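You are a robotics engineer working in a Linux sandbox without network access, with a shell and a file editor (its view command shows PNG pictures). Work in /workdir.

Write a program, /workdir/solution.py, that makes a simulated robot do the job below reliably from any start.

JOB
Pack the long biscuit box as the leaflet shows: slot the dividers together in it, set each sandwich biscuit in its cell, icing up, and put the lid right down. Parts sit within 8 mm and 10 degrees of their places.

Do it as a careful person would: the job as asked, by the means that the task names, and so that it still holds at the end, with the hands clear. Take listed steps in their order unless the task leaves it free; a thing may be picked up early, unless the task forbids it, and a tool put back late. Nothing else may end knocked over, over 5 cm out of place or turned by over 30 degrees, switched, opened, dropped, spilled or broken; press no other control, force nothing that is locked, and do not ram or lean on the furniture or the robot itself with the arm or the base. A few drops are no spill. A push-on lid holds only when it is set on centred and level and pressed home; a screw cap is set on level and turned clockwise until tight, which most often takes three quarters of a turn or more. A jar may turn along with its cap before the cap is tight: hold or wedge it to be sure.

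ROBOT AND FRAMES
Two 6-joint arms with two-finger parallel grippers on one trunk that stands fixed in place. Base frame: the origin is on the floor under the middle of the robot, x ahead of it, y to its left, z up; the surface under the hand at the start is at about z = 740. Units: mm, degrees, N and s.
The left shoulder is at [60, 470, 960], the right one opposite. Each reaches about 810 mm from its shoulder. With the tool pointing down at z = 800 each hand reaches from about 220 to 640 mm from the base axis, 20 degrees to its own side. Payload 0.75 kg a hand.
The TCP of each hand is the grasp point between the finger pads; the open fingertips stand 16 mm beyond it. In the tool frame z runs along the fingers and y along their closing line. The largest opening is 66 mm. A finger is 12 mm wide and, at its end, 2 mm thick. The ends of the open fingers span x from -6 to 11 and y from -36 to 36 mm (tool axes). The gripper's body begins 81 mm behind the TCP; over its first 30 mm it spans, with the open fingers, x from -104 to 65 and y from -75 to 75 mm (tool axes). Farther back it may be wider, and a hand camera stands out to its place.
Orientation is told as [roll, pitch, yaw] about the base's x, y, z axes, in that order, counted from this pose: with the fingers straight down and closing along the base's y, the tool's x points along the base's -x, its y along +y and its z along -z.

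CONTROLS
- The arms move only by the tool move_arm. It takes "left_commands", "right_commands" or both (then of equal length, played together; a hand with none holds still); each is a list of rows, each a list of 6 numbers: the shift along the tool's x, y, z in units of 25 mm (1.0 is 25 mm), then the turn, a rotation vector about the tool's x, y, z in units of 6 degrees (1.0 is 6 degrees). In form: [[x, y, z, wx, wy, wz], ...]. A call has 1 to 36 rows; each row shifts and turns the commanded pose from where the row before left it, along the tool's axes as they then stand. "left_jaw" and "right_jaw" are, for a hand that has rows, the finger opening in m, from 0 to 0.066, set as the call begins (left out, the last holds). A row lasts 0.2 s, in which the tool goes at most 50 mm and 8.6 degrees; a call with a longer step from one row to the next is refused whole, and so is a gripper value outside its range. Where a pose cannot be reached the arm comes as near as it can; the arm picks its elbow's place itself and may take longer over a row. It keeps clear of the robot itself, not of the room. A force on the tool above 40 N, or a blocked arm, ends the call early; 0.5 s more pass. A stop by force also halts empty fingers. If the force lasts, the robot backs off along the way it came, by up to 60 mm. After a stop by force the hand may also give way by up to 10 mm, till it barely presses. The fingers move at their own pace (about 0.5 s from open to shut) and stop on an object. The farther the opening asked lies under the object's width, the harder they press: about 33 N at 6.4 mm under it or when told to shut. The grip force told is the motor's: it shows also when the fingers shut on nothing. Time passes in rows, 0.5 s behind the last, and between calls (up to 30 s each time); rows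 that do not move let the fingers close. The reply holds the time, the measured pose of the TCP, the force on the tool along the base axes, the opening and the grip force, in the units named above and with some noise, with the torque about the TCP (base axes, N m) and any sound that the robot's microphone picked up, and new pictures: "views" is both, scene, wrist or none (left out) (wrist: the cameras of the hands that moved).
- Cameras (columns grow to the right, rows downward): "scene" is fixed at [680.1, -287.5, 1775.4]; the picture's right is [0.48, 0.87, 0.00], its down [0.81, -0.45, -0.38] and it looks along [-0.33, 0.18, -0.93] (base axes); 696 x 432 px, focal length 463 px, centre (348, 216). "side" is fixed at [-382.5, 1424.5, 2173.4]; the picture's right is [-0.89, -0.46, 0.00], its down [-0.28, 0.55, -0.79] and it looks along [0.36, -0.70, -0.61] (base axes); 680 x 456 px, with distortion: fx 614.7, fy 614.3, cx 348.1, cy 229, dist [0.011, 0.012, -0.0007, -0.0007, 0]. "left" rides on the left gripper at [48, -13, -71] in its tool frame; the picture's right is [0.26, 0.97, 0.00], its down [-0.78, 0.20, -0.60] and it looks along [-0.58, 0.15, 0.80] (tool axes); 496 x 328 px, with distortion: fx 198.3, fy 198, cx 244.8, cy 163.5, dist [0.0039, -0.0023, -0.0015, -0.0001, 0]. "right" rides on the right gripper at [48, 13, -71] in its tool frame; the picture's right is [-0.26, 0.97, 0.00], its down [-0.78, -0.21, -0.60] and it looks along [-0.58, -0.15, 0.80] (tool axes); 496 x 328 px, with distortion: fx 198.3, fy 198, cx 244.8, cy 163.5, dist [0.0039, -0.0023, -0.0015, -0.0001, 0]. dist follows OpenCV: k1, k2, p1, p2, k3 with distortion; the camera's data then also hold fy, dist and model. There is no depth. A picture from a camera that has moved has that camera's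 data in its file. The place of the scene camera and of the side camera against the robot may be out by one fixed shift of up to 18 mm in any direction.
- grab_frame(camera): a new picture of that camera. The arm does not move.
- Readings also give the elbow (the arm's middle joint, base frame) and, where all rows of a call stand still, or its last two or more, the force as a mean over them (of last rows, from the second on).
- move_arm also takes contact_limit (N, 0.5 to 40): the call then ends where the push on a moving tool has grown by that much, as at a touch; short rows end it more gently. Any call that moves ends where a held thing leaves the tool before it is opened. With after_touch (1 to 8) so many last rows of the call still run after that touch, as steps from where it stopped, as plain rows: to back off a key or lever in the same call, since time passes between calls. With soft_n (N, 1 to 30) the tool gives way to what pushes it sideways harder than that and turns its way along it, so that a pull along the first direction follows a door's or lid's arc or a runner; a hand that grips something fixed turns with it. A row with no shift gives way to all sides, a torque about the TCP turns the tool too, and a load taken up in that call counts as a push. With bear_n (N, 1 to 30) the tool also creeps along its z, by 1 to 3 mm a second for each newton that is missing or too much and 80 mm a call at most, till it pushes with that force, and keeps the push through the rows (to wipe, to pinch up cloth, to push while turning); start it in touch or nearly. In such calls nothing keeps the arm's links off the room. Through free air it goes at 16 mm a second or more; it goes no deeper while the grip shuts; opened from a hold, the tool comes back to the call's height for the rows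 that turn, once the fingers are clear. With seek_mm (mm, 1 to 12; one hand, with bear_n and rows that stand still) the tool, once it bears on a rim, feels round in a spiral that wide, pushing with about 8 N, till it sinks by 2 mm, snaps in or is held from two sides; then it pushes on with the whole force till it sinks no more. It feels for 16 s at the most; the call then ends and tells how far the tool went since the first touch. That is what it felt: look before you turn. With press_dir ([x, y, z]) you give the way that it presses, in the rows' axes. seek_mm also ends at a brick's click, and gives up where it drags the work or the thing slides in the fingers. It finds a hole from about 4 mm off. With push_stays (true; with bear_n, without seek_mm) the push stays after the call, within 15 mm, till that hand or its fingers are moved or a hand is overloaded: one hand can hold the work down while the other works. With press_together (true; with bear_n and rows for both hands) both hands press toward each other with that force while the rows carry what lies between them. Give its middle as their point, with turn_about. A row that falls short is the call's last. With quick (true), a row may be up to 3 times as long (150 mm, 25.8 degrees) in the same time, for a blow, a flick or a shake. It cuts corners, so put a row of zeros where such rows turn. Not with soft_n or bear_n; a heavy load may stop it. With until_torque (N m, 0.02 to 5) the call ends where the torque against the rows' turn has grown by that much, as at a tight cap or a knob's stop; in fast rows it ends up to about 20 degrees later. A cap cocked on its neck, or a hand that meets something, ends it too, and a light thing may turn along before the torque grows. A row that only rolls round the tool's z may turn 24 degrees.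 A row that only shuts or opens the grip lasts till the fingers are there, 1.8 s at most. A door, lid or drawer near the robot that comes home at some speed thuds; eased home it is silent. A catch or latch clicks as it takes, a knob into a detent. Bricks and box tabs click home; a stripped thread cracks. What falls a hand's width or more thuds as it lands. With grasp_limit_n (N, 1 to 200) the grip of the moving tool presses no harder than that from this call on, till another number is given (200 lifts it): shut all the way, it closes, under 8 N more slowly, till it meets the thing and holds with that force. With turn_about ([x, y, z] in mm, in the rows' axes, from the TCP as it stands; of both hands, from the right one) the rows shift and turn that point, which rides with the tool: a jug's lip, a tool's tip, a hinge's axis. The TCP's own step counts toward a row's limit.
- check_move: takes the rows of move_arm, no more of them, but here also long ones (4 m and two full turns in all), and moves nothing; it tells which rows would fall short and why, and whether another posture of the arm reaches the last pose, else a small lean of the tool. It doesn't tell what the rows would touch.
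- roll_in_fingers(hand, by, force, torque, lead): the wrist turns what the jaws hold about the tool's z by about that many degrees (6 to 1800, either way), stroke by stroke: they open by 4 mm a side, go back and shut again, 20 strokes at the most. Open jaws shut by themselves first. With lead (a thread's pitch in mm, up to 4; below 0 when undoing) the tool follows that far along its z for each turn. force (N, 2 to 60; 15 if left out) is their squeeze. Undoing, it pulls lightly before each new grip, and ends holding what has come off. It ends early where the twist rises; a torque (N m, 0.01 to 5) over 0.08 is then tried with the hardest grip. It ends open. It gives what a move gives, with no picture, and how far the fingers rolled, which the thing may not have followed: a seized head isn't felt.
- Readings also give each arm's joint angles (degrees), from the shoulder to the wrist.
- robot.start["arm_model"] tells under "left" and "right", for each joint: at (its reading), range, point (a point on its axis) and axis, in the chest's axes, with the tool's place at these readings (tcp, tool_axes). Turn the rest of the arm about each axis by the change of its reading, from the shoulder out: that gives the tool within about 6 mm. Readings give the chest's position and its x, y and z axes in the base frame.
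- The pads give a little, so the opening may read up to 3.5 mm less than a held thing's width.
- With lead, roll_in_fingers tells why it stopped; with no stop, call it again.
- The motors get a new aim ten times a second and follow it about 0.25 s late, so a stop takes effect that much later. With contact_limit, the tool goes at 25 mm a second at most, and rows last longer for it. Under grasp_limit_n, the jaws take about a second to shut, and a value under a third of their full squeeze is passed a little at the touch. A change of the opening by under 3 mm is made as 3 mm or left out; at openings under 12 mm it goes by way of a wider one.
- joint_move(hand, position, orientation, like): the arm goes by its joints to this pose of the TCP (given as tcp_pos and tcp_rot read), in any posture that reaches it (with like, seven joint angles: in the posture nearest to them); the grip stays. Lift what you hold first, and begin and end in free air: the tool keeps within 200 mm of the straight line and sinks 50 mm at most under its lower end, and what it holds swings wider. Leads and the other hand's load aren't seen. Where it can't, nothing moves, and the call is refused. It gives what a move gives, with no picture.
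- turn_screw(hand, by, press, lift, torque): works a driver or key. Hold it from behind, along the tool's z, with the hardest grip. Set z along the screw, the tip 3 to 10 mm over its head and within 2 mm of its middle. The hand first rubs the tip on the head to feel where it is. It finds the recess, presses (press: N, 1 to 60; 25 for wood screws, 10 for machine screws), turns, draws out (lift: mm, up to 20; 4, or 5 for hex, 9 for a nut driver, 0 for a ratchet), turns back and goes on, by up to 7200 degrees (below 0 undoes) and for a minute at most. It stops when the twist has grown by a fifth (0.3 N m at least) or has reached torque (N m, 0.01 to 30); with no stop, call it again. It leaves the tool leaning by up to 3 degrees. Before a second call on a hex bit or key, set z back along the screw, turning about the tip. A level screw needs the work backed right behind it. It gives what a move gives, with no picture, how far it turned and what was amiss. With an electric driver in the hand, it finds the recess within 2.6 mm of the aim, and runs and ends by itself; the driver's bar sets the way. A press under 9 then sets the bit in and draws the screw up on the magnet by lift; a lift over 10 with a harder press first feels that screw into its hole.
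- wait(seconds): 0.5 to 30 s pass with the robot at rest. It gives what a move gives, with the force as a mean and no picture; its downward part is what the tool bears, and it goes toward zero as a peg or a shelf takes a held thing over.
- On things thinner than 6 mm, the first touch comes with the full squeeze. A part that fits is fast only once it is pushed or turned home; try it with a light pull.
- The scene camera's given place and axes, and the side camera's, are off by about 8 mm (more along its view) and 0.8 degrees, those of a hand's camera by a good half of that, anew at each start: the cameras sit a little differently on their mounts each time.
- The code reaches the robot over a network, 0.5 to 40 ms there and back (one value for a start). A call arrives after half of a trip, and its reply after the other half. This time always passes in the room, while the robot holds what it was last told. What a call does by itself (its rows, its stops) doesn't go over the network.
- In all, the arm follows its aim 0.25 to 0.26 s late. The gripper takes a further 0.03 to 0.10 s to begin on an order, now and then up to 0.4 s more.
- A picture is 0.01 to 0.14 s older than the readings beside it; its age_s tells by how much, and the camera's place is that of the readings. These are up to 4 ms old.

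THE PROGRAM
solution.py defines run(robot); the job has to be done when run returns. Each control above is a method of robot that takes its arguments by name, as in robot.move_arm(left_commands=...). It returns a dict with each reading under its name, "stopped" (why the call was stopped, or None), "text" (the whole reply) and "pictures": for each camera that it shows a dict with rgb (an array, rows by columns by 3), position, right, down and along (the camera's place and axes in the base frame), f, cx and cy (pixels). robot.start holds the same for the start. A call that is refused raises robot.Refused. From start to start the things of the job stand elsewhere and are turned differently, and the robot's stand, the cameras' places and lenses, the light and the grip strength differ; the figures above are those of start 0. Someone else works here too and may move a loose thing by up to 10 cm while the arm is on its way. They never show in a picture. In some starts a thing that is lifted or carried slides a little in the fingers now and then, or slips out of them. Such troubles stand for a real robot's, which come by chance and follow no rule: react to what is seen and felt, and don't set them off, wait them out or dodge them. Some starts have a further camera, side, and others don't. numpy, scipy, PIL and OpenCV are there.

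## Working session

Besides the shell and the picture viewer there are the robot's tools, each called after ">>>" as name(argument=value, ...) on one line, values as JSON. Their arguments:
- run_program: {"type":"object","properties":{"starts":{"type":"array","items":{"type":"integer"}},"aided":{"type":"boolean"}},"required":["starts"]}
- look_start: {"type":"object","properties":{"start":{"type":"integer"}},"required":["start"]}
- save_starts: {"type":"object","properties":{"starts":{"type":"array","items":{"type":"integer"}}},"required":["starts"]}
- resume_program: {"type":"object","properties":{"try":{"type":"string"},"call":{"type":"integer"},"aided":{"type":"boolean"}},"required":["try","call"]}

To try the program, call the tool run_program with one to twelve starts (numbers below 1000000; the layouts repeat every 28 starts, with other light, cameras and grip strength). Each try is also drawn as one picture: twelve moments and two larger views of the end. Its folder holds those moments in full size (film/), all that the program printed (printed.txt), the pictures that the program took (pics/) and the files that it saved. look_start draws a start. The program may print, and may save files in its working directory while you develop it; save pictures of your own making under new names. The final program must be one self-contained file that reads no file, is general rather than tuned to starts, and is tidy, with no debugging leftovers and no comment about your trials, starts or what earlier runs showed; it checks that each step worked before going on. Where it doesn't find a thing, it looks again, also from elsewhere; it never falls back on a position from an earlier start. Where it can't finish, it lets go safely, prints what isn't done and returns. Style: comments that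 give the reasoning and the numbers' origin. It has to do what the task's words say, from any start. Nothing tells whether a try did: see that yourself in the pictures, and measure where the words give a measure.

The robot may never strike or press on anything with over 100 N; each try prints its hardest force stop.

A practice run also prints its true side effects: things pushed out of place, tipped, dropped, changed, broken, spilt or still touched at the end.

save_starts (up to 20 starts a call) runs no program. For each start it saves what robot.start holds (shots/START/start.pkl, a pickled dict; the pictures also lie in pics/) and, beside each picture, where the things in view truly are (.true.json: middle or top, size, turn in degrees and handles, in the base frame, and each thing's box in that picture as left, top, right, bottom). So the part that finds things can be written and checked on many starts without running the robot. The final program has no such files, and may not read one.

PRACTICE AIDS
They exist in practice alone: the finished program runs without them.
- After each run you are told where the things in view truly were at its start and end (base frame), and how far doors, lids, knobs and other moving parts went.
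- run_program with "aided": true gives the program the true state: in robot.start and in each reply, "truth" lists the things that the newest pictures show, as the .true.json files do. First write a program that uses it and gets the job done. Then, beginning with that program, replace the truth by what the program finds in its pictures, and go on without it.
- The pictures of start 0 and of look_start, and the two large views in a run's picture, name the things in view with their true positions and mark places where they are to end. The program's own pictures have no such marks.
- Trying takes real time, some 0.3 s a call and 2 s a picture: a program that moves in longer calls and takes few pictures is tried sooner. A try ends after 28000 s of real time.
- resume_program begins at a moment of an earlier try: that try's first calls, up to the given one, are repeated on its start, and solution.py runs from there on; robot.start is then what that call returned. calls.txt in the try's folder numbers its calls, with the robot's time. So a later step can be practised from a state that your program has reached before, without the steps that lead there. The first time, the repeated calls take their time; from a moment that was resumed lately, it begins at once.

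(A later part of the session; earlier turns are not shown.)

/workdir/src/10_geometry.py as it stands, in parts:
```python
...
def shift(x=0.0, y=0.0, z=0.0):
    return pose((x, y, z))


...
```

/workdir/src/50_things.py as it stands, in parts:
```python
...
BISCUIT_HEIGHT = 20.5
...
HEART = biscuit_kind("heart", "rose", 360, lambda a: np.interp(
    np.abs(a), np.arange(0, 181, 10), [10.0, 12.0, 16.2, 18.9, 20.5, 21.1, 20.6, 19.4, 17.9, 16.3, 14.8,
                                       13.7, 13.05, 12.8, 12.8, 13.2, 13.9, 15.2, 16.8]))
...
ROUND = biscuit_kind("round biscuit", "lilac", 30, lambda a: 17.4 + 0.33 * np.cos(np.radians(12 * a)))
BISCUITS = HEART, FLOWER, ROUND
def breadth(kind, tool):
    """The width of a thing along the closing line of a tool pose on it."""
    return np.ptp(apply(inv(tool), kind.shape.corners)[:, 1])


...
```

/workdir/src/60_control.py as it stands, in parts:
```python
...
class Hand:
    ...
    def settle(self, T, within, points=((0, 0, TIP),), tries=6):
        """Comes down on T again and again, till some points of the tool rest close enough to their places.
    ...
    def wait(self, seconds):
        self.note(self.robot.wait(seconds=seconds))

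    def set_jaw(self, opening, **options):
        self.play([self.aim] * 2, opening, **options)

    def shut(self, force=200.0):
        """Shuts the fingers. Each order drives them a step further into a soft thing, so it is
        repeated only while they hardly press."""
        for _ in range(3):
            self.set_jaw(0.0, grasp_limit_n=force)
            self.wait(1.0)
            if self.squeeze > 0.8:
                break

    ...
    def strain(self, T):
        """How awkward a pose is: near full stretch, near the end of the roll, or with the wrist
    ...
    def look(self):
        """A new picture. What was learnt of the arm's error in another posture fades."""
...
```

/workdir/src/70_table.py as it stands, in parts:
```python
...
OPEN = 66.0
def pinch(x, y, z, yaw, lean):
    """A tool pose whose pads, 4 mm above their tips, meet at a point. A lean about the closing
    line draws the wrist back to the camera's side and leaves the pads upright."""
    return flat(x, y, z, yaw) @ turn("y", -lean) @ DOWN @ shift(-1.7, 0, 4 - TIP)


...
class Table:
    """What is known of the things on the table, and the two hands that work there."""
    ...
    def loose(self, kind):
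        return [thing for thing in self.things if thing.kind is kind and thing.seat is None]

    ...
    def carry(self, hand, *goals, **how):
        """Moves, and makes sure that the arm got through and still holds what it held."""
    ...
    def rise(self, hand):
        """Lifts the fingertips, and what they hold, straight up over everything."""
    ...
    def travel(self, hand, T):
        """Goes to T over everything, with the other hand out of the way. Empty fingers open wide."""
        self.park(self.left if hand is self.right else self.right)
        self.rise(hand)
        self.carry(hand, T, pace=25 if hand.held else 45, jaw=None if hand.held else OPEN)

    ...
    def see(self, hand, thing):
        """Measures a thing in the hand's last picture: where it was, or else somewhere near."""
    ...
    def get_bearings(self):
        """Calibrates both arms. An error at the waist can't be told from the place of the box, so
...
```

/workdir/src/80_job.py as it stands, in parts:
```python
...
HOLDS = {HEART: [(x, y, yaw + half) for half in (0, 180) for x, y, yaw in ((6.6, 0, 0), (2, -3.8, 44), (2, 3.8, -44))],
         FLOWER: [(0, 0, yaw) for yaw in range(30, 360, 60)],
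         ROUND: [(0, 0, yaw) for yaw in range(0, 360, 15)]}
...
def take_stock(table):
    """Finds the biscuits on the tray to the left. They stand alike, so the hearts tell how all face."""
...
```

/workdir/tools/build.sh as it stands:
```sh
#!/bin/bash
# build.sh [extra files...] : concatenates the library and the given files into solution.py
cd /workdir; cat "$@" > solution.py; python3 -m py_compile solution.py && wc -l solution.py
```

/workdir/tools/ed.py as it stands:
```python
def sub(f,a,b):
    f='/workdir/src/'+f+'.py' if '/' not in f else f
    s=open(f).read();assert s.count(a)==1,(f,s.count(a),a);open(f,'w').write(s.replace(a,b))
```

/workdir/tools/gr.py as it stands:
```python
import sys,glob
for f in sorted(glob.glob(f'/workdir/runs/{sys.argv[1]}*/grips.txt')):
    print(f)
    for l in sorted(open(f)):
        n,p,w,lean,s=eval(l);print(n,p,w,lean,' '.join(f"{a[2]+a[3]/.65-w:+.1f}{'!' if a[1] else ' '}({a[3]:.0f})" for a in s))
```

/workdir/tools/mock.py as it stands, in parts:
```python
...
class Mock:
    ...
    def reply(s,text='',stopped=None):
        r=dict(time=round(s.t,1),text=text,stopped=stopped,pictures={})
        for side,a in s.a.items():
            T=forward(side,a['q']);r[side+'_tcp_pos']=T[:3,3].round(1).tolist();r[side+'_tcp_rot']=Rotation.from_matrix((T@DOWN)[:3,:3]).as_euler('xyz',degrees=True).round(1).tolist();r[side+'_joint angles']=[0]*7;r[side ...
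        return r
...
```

```bash
cd /workdir && tools/build.sh src/*.py; python3 tools/gr.py 057
```

```text
1583 solution.py
/workdir/runs/057_start118/grips.txt
1.0d [388.0, 268.0] 34.5 0 +1.0 (4) +0.2 (3) +0.3 (3) +1.0 (4) +0.0 (3) +0.1 (1) +0.0 (3) +0.2 (4) +0.1 (1) -0.3 (3) -0.4 (3) -0.0 (1)
1.0f [373.0, 206.0] 34.5 0 +0.4 (3) +0.3 (1) +0.0 (3) +0.2 (4) -0.5 (1) -0.4 (1) -0.0 (4) -0.9 (2) -0.2 (1) -0.6 (1) -0.2 (1) -2.8 (2)
1.0r [487.0, 112.0] 37.8 7 -1.1 (1) -1.3 (3) -1.5 (2) -1.9 (1) -0.6 (4) +1.9 (6) -1.6 (3) -1.1 (4) -1.8 (2) -1.9 (0) -1.2 (1) -1.1 (4)
1.4d [448.0, 253.0] 34.5 0 +0.6 (1) +0.2 (4) -0.4 (4) -0.4 (3) +0.1 (4) +2.5 (6) -0.4 (4) -1.0 (3) -1.0 (4) -1.2 (4) -1.8 (1) -1.2 (4)
1.4f [304.0, 224.0] 34.5 0 +0.7 (4) +1.0 (4) -0.1 (4) +0.1 (4) -0.3 (3) -0.4 (3) -0.5 (3) -0.3 (4) -0.2 (4) -0.1 (4) -0.8 (3) -1.4 (3)
1.4f [418.0, 133.0] 34.5 0 +0.7 (3) +0.5 (3) +0.3 (3) +0.6 (4) +0.4 (3) +0.0 (4) -0.1 (3) -0.8 (3) -0.2 (4) -0.4 (4) -0.5 (3) -0.8 (3)
1.4r [500.0, 182.0] 37.0 0 -0.1 (4) -0.6 (3) -2.4 (4) -2.4 (4) -2.6 (4) -2.4 (4) -3.4 (2) -2.9 (4) -3.4 (3) -3.4 (1) -3.6 (1) -2.9 (4)
1.9d [357.0, 143.0] 34.5 0 +0.2 (3) +1.0 (4) +0.0 (3) +0.1 (4) -0.4 (4) +0.2 (4) -0.7 (4) -1.4 (4) -1.6 (4) -2.0 (3) -2.4 (3) -2.9 (2)
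1.9d [481.0, 2.0] 34.5 28 -23.1 (7) -34.1 (0) -34.2 (0) -22.2 (8) -34.1 (0) +5.0 (26) -31.3 (2) -27.3 (5) -27.9 (4) -29.6 (3) -32.2 (2) -31.9 (2)
1.9f [321.0, 288.0] 34.5 0 +1.3 (4) +0.6 (4) +1.0 (4) -0.1 (3) +0.2 (3) +0.1 (3) +1.2 (5) +0.3 (4) +0.3 (4) -0.7 (4) -0.6 (4) -1.1 (4)
/workdir/runs/057_start123/grips.txt
1.0d [421.0, 93.0] 34.5 0 +0.6 (1) +0.2 (2) +0.2 (1) +0.6 (1) +0.2 (4) -0.2 (1) -0.2 (3) -0.1 (2) -0.2 (1) -0.2 (1) -0.4 (1) -0.3 (3)
1.0d [573.0, 189.0] 34.5 14 +0.5 (1) +0.5 (4) -0.2 (4) +0.2 (4) -0.7 (1) -0.4 (1) -0.6 (1) -0.7 (1) -0.4 (1) -0.1 (3) -0.5 (1) -0.5 (1)
1.0f [447.0, 220.0] 34.5 0 +0.3 (3) -0.1 (1) -0.5 (1) +0.0 (1) -0.2 (1) -0.1 (3) +0.0 (1) -0.1 (1) +0.2 (1) -0.0 (3) +0.3 (1) -0.2 (1)
1.4d [482.0, 79.0] 34.5 7 +0.5 (1) +0.5 (2) +0.4 (4) -0.1 (3) +0.0 (4) -0.2 (4) -0.1 (4) -0.5 (3) -0.6 (4) +0.0 (4) -0.4 (3) -0.5 (3)
1.4f [503.0, 143.0] 34.5 7 +0.8 (3) +1.3 (4) +0.4 (4) +0.6 (4) +0.2 (4) +0.0 (4) -0.4 (3) -0.3 (4) +0.2 (4) +0.1 (4) -0.7 (3) +0.2 (4)
1.4r [623.0, 54.0] 37.8 35 -1.0 (1) -1.3 (3) -1.2 (3) -0.6 (4) -0.7 (3) -1.0 (4) -0.6 (4) -1.2 (3) -1.1 (4) -1.5 (3) -1.5 (3) -1.8 (3)
1.9d [517.0, 205.0] 34.5 0 +1.2 (4) +0.9 (4) +0.9 (4) +0.4 (4) -0.2 (3) -0.0 (3) +1.2 (4) +1.2 (4) +0.1 (4) -0.2 (4) +0.5 (4) +0.5 (4)
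1.9f [435.0, 158.0] 34.5 0 -0.4 (4) -0.6 (4) -0.7 (4) -1.1 (2) -1.1 (2) -0.9 (4) -0.2 (4) -1.1 (3) -1.3 (2) -0.1 (4) -1.1 (4) -1.7 (4)
1.9f [559.0, 64.0] 34.5 28 +0.9 (4) +0.1 (1) +1.2 (4) +1.0 (4) +0.4 (4) +0.2 (2) +1.3 (4) +0.2 (4) +0.2 (3) +0.6 (4) +0.8 (4) +0.7 (4)
1.9r [643.0, 119.0] 37.0 35 -0.8 (2) -0.4 (3) -0.3 (4) -0.4 (4) -0.8 (2) -0.8 (4) -1.1 (4) -2.2 (2) -1.2 (4) -2.5 (3) -2.6 (1) -1.2 (4)
/workdir/runs/057_start92/grips.txt
1.0d [411.0, 173.0] 34.5 0 +0.5 (3) +0.9 (4) +0.5 (3) -0.2 (4) +3.9 (6) -0.6 (0) -0.8 (1) -0.4 (1) +0.4 (4) -0.3 (1) -1.0 (2) -0.5 (3)
1.0f [314.0, 290.0] 34.5 0 -0.7 (4) -1.1 (1) -1.1 (1) -1.8 (0) -1.0 (3) -1.1 (3) -1.1 (1) -0.8 (3) -0.8 (3) -1.0 (3) +2.1 (6) -1.2 (3)
1.0f [472.0, 195.0] 34.5 0 -34.3 (0) -34.3 (0) -34.3 (0) -22.8 (8) -4.7 (19) -34.3 (0) -27.0 (5) -34.3 (0) -34.3 (0) -25.3 (6) -29.3 (3) -28.8 (4)
1.0r [528.0, 215.0] 37.8 0 -2.4 (3) -2.3 (2) -1.6 (3) -0.3 (1) -2.7 (4) -2.9 (3) -2.6 (4) -3.5 (1) -2.7 (1) -2.8 (4) -3.3 (1) -3.5 (1)
1.4d [351.0, 157.0] 34.5 0 -0.0 (1) +0.4 (4) +0.1 (1) -0.4 (4) -0.8 (4) -1.2 (4) -1.9 (3) -1.1 (4) -2.2 (2) -2.4 (2) -1.1 (4) -1.1 (4)
1.4d [451.0, 321.0] 34.5 0 +0.1 (2) -0.3 (4) -0.4 (4) -0.2 (4) -1.3 (1) -0.0 (4) -1.4 (4) -2.8 (1) -2.8 (1) -1.7 (4) -2.8 (3) -2.5 (3)
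1.4f [337.0, 219.0] 34.5 0 +0.7 (3) +0.1 (2) +0.8 (4) +0.2 (3) +1.0 (4) +0.7 (3) +1.4 (1) +0.7 (4) -0.0 (3) +0.7 (4) +0.4 (4) +0.2 (1)
1.9d [391.0, 299.0] 34.5 0 +1.2 (4) +1.1 (4) +0.5 (4) -0.0 (4) +0.3 (4) +0.9 (4) +0.9 (4) +0.7 (4) +0.0 (3) -1.0 (1) +0.5 (4) +0.2 (4)
1.9f [398.0, 240.0] 34.5 0 -0.2 (1) +0.6 (3) +0.9 (4) +1.0 (4) +1.1 (4) -0.1 (3) -0.0 (4) +0.8 (4) +0.1 (4) +0.2 (4) -0.6 (3) -0.4 (4)
1.9r [525.0, 273.0] 37.0 0 -0.2 (4) -1.4 (4) -2.2 (4) -2.3 (4) -1.7 (4) -2.7 (4) -2.6 (5) -4.3 (3) -4.4 (2) -4.7 (2) -3.0 (4) -3.0 (4)
```

```bash
cd /workdir && cat > tools/x_grip.py <<'EOF'

def run(robot):
    out=open('grips.txt','w');rng=np.random.default_rng(1)
    table=Table(robot);table.get_bearings();take_stock(table);hand=table.left
    things=sorted([t for k in BISCUITS for t in table.loose(k)],key=lambda t:(t.kind.name,t.T[0,3]))
    for i,b in enumerate(things):
        try:
            H=[(2,-3.8,44),(2,3.8,-44),(2,-3.8,224),(2,3.8,136)] if b.kind is HEART else HOLDS[b.kind]
            c,(x,y,yaw,lean)=min((max(hand.strain(shift(z=z)@b.T@pinch(x,y,16,yaw,l)) for z in (0,48))+l**2/400,(x,y,yaw,l)) for (x,y,yaw) in H for l in range(0,50,7))
            G=pinch(x,y,BISCUIT_HEIGHT-4,yaw,lean);w=breadth(b.kind,G)-1.2*(b.kind is ROUND);s=[]
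            for k,g in enumerate(rng.permutation([0.7,1.4,2.1,2.8,3.5,4.2,5,6,7,8,17,17])):
                if k%3==0:
                    table.carry(hand,shift(z=28)@b.T@G,pace=8,jaw=OPEN) if s else table.travel(hand,shift(z=32)@b.T@G)
                    hand.look()
                    if not table.see(hand,b): break
                    T=b.T@G
                    table.carry(hand,T,pace=4,touching=True,jaw=w+17);hand.settle(T,1.5,tries=2)
                if g<17: hand.set_jaw(w+g,grasp_limit_n=200)
                g0=hand.opening-w
                hand.set_jaw(0,grasp_limit_n=1.6);o0=hand.opening;st=bool(hand.reply['stopped']);t0=hand.reply['time'];hand.wait(2.0);q=[hand.squeeze]
                for _ in range(3): hand.wait(.5);q.append(hand.squeeze)
                s.append([o0,st,hand.opening,round(float(np.mean(q)),2),round(float(g0),1)])
                hand.set_jaw(w+17)
            print(repr((b.kind.name[0],b.T[:2,3].round().tolist(),round(float(w),1),lean,s)).replace('np.float64',''),file=out,flush=True);table.rise(hand)
        except Trouble as t: print(t)
EOF
tools/build.sh src/*.py tools/x_grip.py
```

```text
1608 solution.py
```

>>> run_program(starts=[118,92,123])

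```text
start 118: the program ran to its end; ended at 1442 s after 990 calls; force stops 0; side effects: gb heart0 broken; gb round2 broken; gb heart6 broken; gb flower8 broken; gb heart9 broken; picture: runs/058_start118/film.png
truly, at the start (base frame, mm): long biscuit box middle [365.0, -124.0, 757.0], turned -101.0 degrees; long divider middle [337.0, -433.0, 759.0], turned -91.0 degrees; short divider middle [468.0, -360.0, 759.0], turned -1.0 degrees; short divider middle [467.0, -410.0, 759.0], turned -1.0 degrees; short divider middle [467.0, -460.0, 759.0], turned -1.0 degrees; short divider middle [466.0, -510.0, 759.0], turned -1.0 degrees; heart sandwich biscuit middle [357.0, 142.0, 754.0], turned -104.0 degrees; flower sandwich biscuit middle [325.0, 286.0, 754.0], turned -104.0 degrees; round sandwich biscuit middle [501.0, 175.0, 754.0], turned -104.0 degrees; heart sandwich biscuit middle [389.0, 271.0, 754.0], turned -104.0 degrees; flower sandwich biscuit middle [421.0, 127.0, 754.0], turned -104.0 degrees; flower sandwich biscuit middle [309.0, 222.0, 754.0], turned -104.0 degrees; heart sandwich biscuit middle [453.0, 255.0, 754.0], turned -104.0 degrees; round sandwich biscuit middle [485.0, 111.0, 754.0], turned -104.0 degrees; flower sandwich biscuit middle [373.0, 206.0, 754.0], turned -104.0 degrees; heart sandwich biscuit middle [293.0, 158.0, 754.0], turned -104.0 degrees
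truly, at the end (base frame, mm): long biscuit box middle [365.0, -124.0, 757.0], turned -101.0 degrees; long divider middle [337.0, -433.0, 759.0], turned -91.0 degrees; short divider middle [468.0, -360.0, 759.0], turned -1.0 degrees; short divider middle [467.0, -410.0, 759.0], turned -1.0 degrees; short divider middle [467.0, -460.0, 759.0], turned -1.0 degrees; short divider middle [466.0, -510.0, 759.0], turned -1.0 degrees; heart sandwich biscuit middle [355.0, 140.0, 754.0], turned -99.0 degrees; flower sandwich biscuit middle [318.0, 287.0, 754.0], turned -103.0 degrees; round sandwich biscuit middle [501.0, 175.0, 754.0], turned -108.0 degrees; heart sandwich biscuit middle [387.0, 268.0, 754.0], turned -97.0 degrees; flower sandwich biscuit middle [418.0, 126.0, 754.0], turned -101.0 degrees; flower sandwich biscuit middle [305.0, 218.0, 754.0], turned -103.0 degrees; heart sandwich biscuit middle [445.0, 254.0, 754.0], turned -99.0 degrees; round sandwich biscuit middle [480.0, 107.0, 754.0], turned -104.0 degrees; flower sandwich biscuit middle [374.0, 203.0, 754.0], turned -103.0 degrees; heart sandwich biscuit middle [295.0, 166.0, 754.0], turned -105.0 degrees

start 92: the program ran to its end; ended at 1361 s after 923 calls; force stops 0; side effects: gb flower1 broken; gb round2 broken; gb flower4 broken; gb round7 broken; gb heart9 broken; picture: runs/058_start92/film.png
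truly, at the start (base frame, mm): long biscuit box middle [372.0, -60.0, 757.0], turned -85.0 degrees; long divider middle [315.0, -402.0, 759.0], turned 93.0 degrees; short divider middle [495.0, -292.0, 759.0], turned 7.0 degrees; short divider middle [501.0, -342.0, 759.0], turned 7.0 degrees; short divider middle [507.0, -392.0, 759.0], turned 7.0 degrees; short divider middle [512.0, -441.0, 759.0], turned 7.0 degrees; heart sandwich biscuit middle [410.0, 176.0, 754.0], turned -76.0 degrees; flower sandwich biscuit middle [313.0, 287.0, 754.0], turned -76.0 degrees; round sandwich biscuit middle [522.0, 273.0, 754.0], turned -76.0 degrees; heart sandwich biscuit middle [377.0, 304.0, 754.0], turned -76.0 degrees; flower sandwich biscuit middle [474.0, 192.0, 754.0], turned -76.0 degrees; flower sandwich biscuit middle [330.0, 223.0, 754.0], turned -76.0 degrees; heart sandwich biscuit middle [441.0, 320.0, 754.0], turned -76.0 degrees; round sandwich biscuit middle [538.0, 209.0, 754.0], turned -76.0 degrees; flower sandwich biscuit middle [394.0, 240.0, 754.0], turned -76.0 degrees; heart sandwich biscuit middle [346.0, 159.0, 754.0], turned -76.0 degrees
truly, at the end (base frame, mm): long biscuit box middle [372.0, -60.0, 757.0], turned -85.0 degrees; long divider middle [315.0, -402.0, 759.0], turned 93.0 degrees; short divider middle [495.0, -292.0, 759.0], turned 7.0 degrees; short divider middle [501.0, -342.0, 759.0], turned 7.0 degrees; short divider middle [507.0, -392.0, 759.0], turned 7.0 degrees; short divider middle [512.0, -441.0, 759.0], turned 7.0 degrees; heart sandwich biscuit middle [411.0, 174.0, 754.0], turned -72.0 degrees; flower sandwich biscuit middle [316.0, 289.0, 754.0], turned -75.0 degrees; round sandwich biscuit middle [525.0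, 269.0, 754.0], turned -74.0 degrees; heart sandwich biscuit middle [376.0, 303.0, 754.0], turned -72.0 degrees; flower sandwich biscuit middle [473.0, 196.0, 754.0], turned -74.0 degrees; flower sandwich biscuit middle [330.0, 227.0, 754.0], turned -73.0 degrees; heart sandwich biscuit middle [441.0, 321.0, 754.0], turned -73.0 degrees; round sandwich biscuit middle [527.0, 213.0, 754.0], turned -99.0 degrees; flower sandwich biscuit middle [394.0, 235.0, 754.0], turned -72.0 degrees; heart sandwich biscuit middle [348.0, 163.0, 754.0], turned -80.0 degrees

start 123: the program ran to its end; ended at 1452 s after 997 calls; force stops 0; side effects: none; picture: runs/058_start123/film.png
truly, at the start (base frame, mm): long biscuit box middle [492.0, -148.0, 757.0], turned -87.0 degrees; long divider middle [432.0, -457.0, 759.0], turned -102.0 degrees; short divider middle [575.0, -410.0, 759.0], turned -12.0 degrees; short divider middle [565.0, -459.0, 759.0], turned -12.0 degrees; short divider middle [554.0, -508.0, 759.0], turned -12.0 degrees; short divider middle [544.0, -557.0, 759.0], turned -12.0 degrees; heart sandwich biscuit middle [488.0, 84.0, 754.0], turned -101.0 degrees; flower sandwich biscuit middle [449.0, 226.0, 754.0], turned -101.0 degrees; round sandwich biscuit middle [630.0, 122.0, 754.0], turned -101.0 degrees; heart sandwich biscuit middle [514.0, 213.0, 754.0], turned -101.0 degrees; flower sandwich biscuit middle [552.0, 70.0, 754.0], turned -101.0 degrees; flower sandwich biscuit middle [436.0, 161.0, 754.0], turned -101.0 degrees; heart sandwich biscuit middle [578.0, 200.0, 754.0], turned -101.0 degrees; round sandwich biscuit middle [617.0, 57.0, 754.0], turned -101.0 degrees; flower sandwich biscuit middle [501.0, 148.0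, 754.0], turned -101.0 degrees; heart sandwich biscuit middle [423.0, 97.0, 754.0], turned -101.0 degrees
truly, at the end (base frame, mm): long biscuit box middle [492.0, -148.0, 757.0], turned -87.0 degrees; long divider middle [432.0, -457.0, 759.0], turned -102.0 degrees; short divider middle [575.0, -410.0, 759.0], turned -12.0 degrees; short divider middle [565.0, -459.0, 759.0], turned -12.0 degrees; short divider middle [554.0, -508.0, 759.0], turned -12.0 degrees; short divider middle [544.0, -557.0, 759.0], turned -12.0 degrees; heart sandwich biscuit middle [481.0, 77.0, 754.0], turned -96.0 degrees; flower sandwich biscuit middle [446.0, 225.0, 754.0], turned -100.0 degrees; round sandwich biscuit middle [636.0, 117.0, 754.0], turned -107.0 degrees; heart sandwich biscuit middle [506.0, 204.0, 754.0], turned -94.0 degrees; flower sandwich biscuit middle [556.0, 60.0, 754.0], turned -97.0 degrees; flower sandwich biscuit middle [429.0, 158.0, 754.0], turned -100.0 degrees; heart sandwich biscuit middle [574.0, 188.0, 754.0], turned -95.0 degrees; round sandwich biscuit middle [617.0, 52.0, 754.0], turned -99.0 degrees; flower sandwich biscuit middle [499.0, 141.0, 754.0], turned -100.0 degrees; heart sandwich biscuit middle [418.0, 92.0, 754.0], turned -95.0 degrees
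```

```bash
cd /workdir && tools/build.sh src/*.py; cat > tools/gr2.py <<'EOF'
import sys,glob,numpy as np
for f in sorted(glob.glob(f'/workdir/runs/{sys.argv[1]}*/grips.txt')):
    B=[eval(l) for l in open(f)];B=[b for b in B if len(b[4])>3 and min(a[2] for a in b[4])>20]
    # k from within-biscuit differences
    D=np.array([(a[2]-c[2],a[3]-c[3]) for b in B for a,c in zip(b[4][1:],b[4])]);k=-(D[:,1]@D[:,1])/(D[:,0]@D[:,1])
    print(f,'k',round(k,2))
    R=np.array([(a[4],a[3],(c[2]+c[3]/k)-(a[2]+a[3]/k),a[1]) for b in B for a,c in zip(b[4][1:],b[4])])
    E=[0,1,1.75,2.45,3.15,3.85,4.6,5.5,6.5,7.5,9,20]
    for lo,hi in zip([-2]+E[1:],E[1:]):
        r=R[(R[:,0]>=lo)&(R[:,0]<hi)]
        if len(r): print(f' gap {lo}-{hi} n{len(r)} dent {r[:,2].mean():.2f} max {r[:,2].max():.1f} stop {r[:,3].mean():.1f} sq',np.sort(r[:,1]).round(1))
EOF
python3 tools/gr2.py 058
```

```text
1583 solution.py
/workdir/runs/058_start118/grips.txt k 0.84
 gap -2-1 n8 dent 0.12 max 1.0 stop 0.0 sq [2.4 3.8 3.8 3.8 3.9 4.  4.2 4.4]
 gap 1-1.75 n11 dent -0.09 max 0.5 stop 0.0 sq [1.1 1.2 1.4 1.7 3.5 3.8 3.8 3.8 4.  4.  4.1]
 gap 1.75-2.45 n10 dent 0.24 max 1.3 stop 0.0 sq [1.4 2.8 3.8 3.9 4.  4.  4.1 4.2 4.3 4.3]
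 gap 2.45-3.15 n8 dent 0.27 max 1.3 stop 0.0 sq [1.  1.4 2.7 3.6 3.7 3.8 3.9 4.1]
 gap 3.15-3.85 n9 dent 0.03 max 0.7 stop 0.0 sq [1.1 1.9 3.  3.6 3.8 3.9 4.  4.  4.1]
 gap 3.85-4.6 n9 dent 0.12 max 0.5 stop 0.0 sq [0.8 1.2 2.2 2.5 2.9 3.8 3.8 3.9 4.5]
 gap 4.6-5.5 n8 dent 0.01 max 0.5 stop 0.0 sq [1.1 3.2 3.6 3.6 3.8 3.8 3.9 4.2]
 gap 5.5-6.5 n9 dent 0.23 max 0.9 stop 0.0 sq [2.8 2.9 3.1 3.7 3.8 3.8 4.  4.1 4.3]
 gap 6.5-7.5 n8 dent 0.30 max 0.8 stop 0.0 sq [2.  3.1 3.8 3.9 3.9 4.1 4.2 4.2]
 gap 7.5-9 n10 dent 0.20 max 1.1 stop 0.0 sq [2.6 2.7 3.2 3.5 3.7 3.9 4.  4.1 4.1 4.2]
 gap 9-20 n20 dent 0.05 max 1.4 stop 0.0 sq [1.2 2.5 2.6 3.3 3.4 3.4 3.6 3.6 3.7 3.8 3.8 4.  4.  4.  4.  4.  4.  4.1
 4.2 4.4]
/workdir/runs/058_start123/grips.txt k 0.83
 gap -2-1 n9 dent -0.05 max 1.0 stop 0.0 sq [1.4 1.5 1.6 2.  2.  2.  3.7 4.  4.5]
 gap 1-1.75 n7 dent -0.03 max 0.5 stop 0.0 sq [1.  1.  1.  1.2 1.5 2.  4.1]
 gap 1.75-2.45 n10 dent 0.12 max 1.1 stop 0.0 sq [3.  3.2 3.2 3.6 3.7 3.9 4.  4.  4.2 4.2]
 gap 2.45-3.15 n10 dent 0.17 max 1.3 stop 0.0 sq [1.4 2.7 3.  3.2 3.6 3.9 4.  4.  4.1 4.1]
 gap 3.15-3.85 n12 dent 0.13 max 0.6 stop 0.0 sq [1.5 2.3 2.4 3.5 3.8 3.9 4.  4.  4.  4.  4.1 4.1]
 gap 3.85-4.6 n9 dent 0.19 max 0.8 stop 0.0 sq [0.9 1.3 1.3 3.1 3.1 3.5 4.  4.1 4.2]
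 gap 4.6-5.5 n6 dent 0.08 max 0.4 stop 0.0 sq [1.2 1.7 3.5 3.5 3.8 3.9]
 gap 5.5-6.5 n9 dent 0.13 max 0.9 stop 0.0 sq [3.2 3.8 3.8 3.8 3.8 4.  4.1 4.2 4.4]
 gap 6.5-7.5 n8 dent 0.16 max 0.7 stop 0.0 sq [0.9 1.1 1.7 3.1 3.3 3.8 4.1 4.3]
 gap 7.5-9 n10 dent 0.25 max 0.9 stop 0.0 sq [1.  2.4 2.7 3.4 3.7 3.7 3.8 3.8 4.1 4.3]
 gap 9-20 n20 dent -0.06 max 0.5 stop 0.0 sq [1.1 1.2 1.2 1.3 1.7 2.8 3.  3.1 3.2 3.3 3.3 3.7 3.8 3.9 3.9 4.  4.1 4.1
 4.1 4.2]
/workdir/runs/058_start92/grips.txt k 0.86
 gap -2-1 n8 dent 0.12 max 0.5 stop 0.0 sq [1.  2.1 3.3 3.5 3.7 3.8 3.9 3.9]
 gap 1-1.75 n8 dent 0.01 max 0.6 stop 0.0 sq [1.2 1.5 2.2 3.3 3.4 3.8 3.8 4.2]
 gap 1.75-2.45 n14 dent -0.07 max 0.5 stop 0.0 sq [1.1 1.7 2.6 3.  3.2 3.6 3.7 3.8 3.8 3.8 4.  4.  4.2 4.2]
 gap 2.45-3.15 n5 dent 0.35 max 1.0 stop 0.0 sq [3.  3.6 3.8 3.8 3.9]
 gap 3.15-3.85 n7 dent 0.24 max 1.7 stop 0.0 sq [1.4 3.  3.2 3.6 3.7 3.7 4. ]
 gap 3.85-4.6 n7 dent 0.32 max 1.2 stop 0.0 sq [2.6 3.2 3.3 3.4 3.6 4.  4. ]
 gap 4.6-5.5 n8 dent 0.21 max 0.6 stop 0.0 sq [1.1 2.5 3.  3.  3.  3.6 4.2 4.2]
 gap 5.5-6.5 n8 dent 0.12 max 0.6 stop 0.0 sq [0.8 2.8 3.  3.4 3.6 3.7 3.8 3.8]
 gap 6.5-7.5 n6 dent -0.12 max 0.5 stop 0.0 sq [2.8 3.2 3.9 3.9 4.  4.2]
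 gap 7.5-9 n10 dent -0.02 max 0.8 stop 0.0 sq [1.  1.6 3.4 3.4 3.5 3.5 3.6 3.7 3.9 4.2]
 gap 9-20 n18 dent 0.20 max 0.9 stop 0.0 sq [1.2 1.3 2.5 2.9 3.2 3.2 3.5 3.6 3.6 3.7 3.7 3.7 4.  4.  4.  4.  4.1 4.4]
```

```bash
cd /workdir && diff -r src src_v046 && echo same && python3 - <<'EOF'
exec(open('tools/ed.py').read())
# readings taken while the fingers still hunt are misleading: wait till they have settled
sub('60_control','''        """Shuts the fingers. Each order drives them a step further into a soft thing, so it is
        repeated only while they hardly press."""
        for _ in range(3):
            self.set_jaw(0.0, grasp_limit_n=force)
            self.wait(1.0)
''','''        """Shuts the fingers, which hunt for their limit for up to two seconds. Each order drives them
        a step further into a soft thing, so it is repeated only while they hardly press."""
        for _ in range(3):
            self.set_jaw(0.0, grasp_limit_n=force)
            self.wait(2.0)
''')
EOF
tools/build.sh src/*.py tools/debug.py
```

```text
same
1669 solution.py
```

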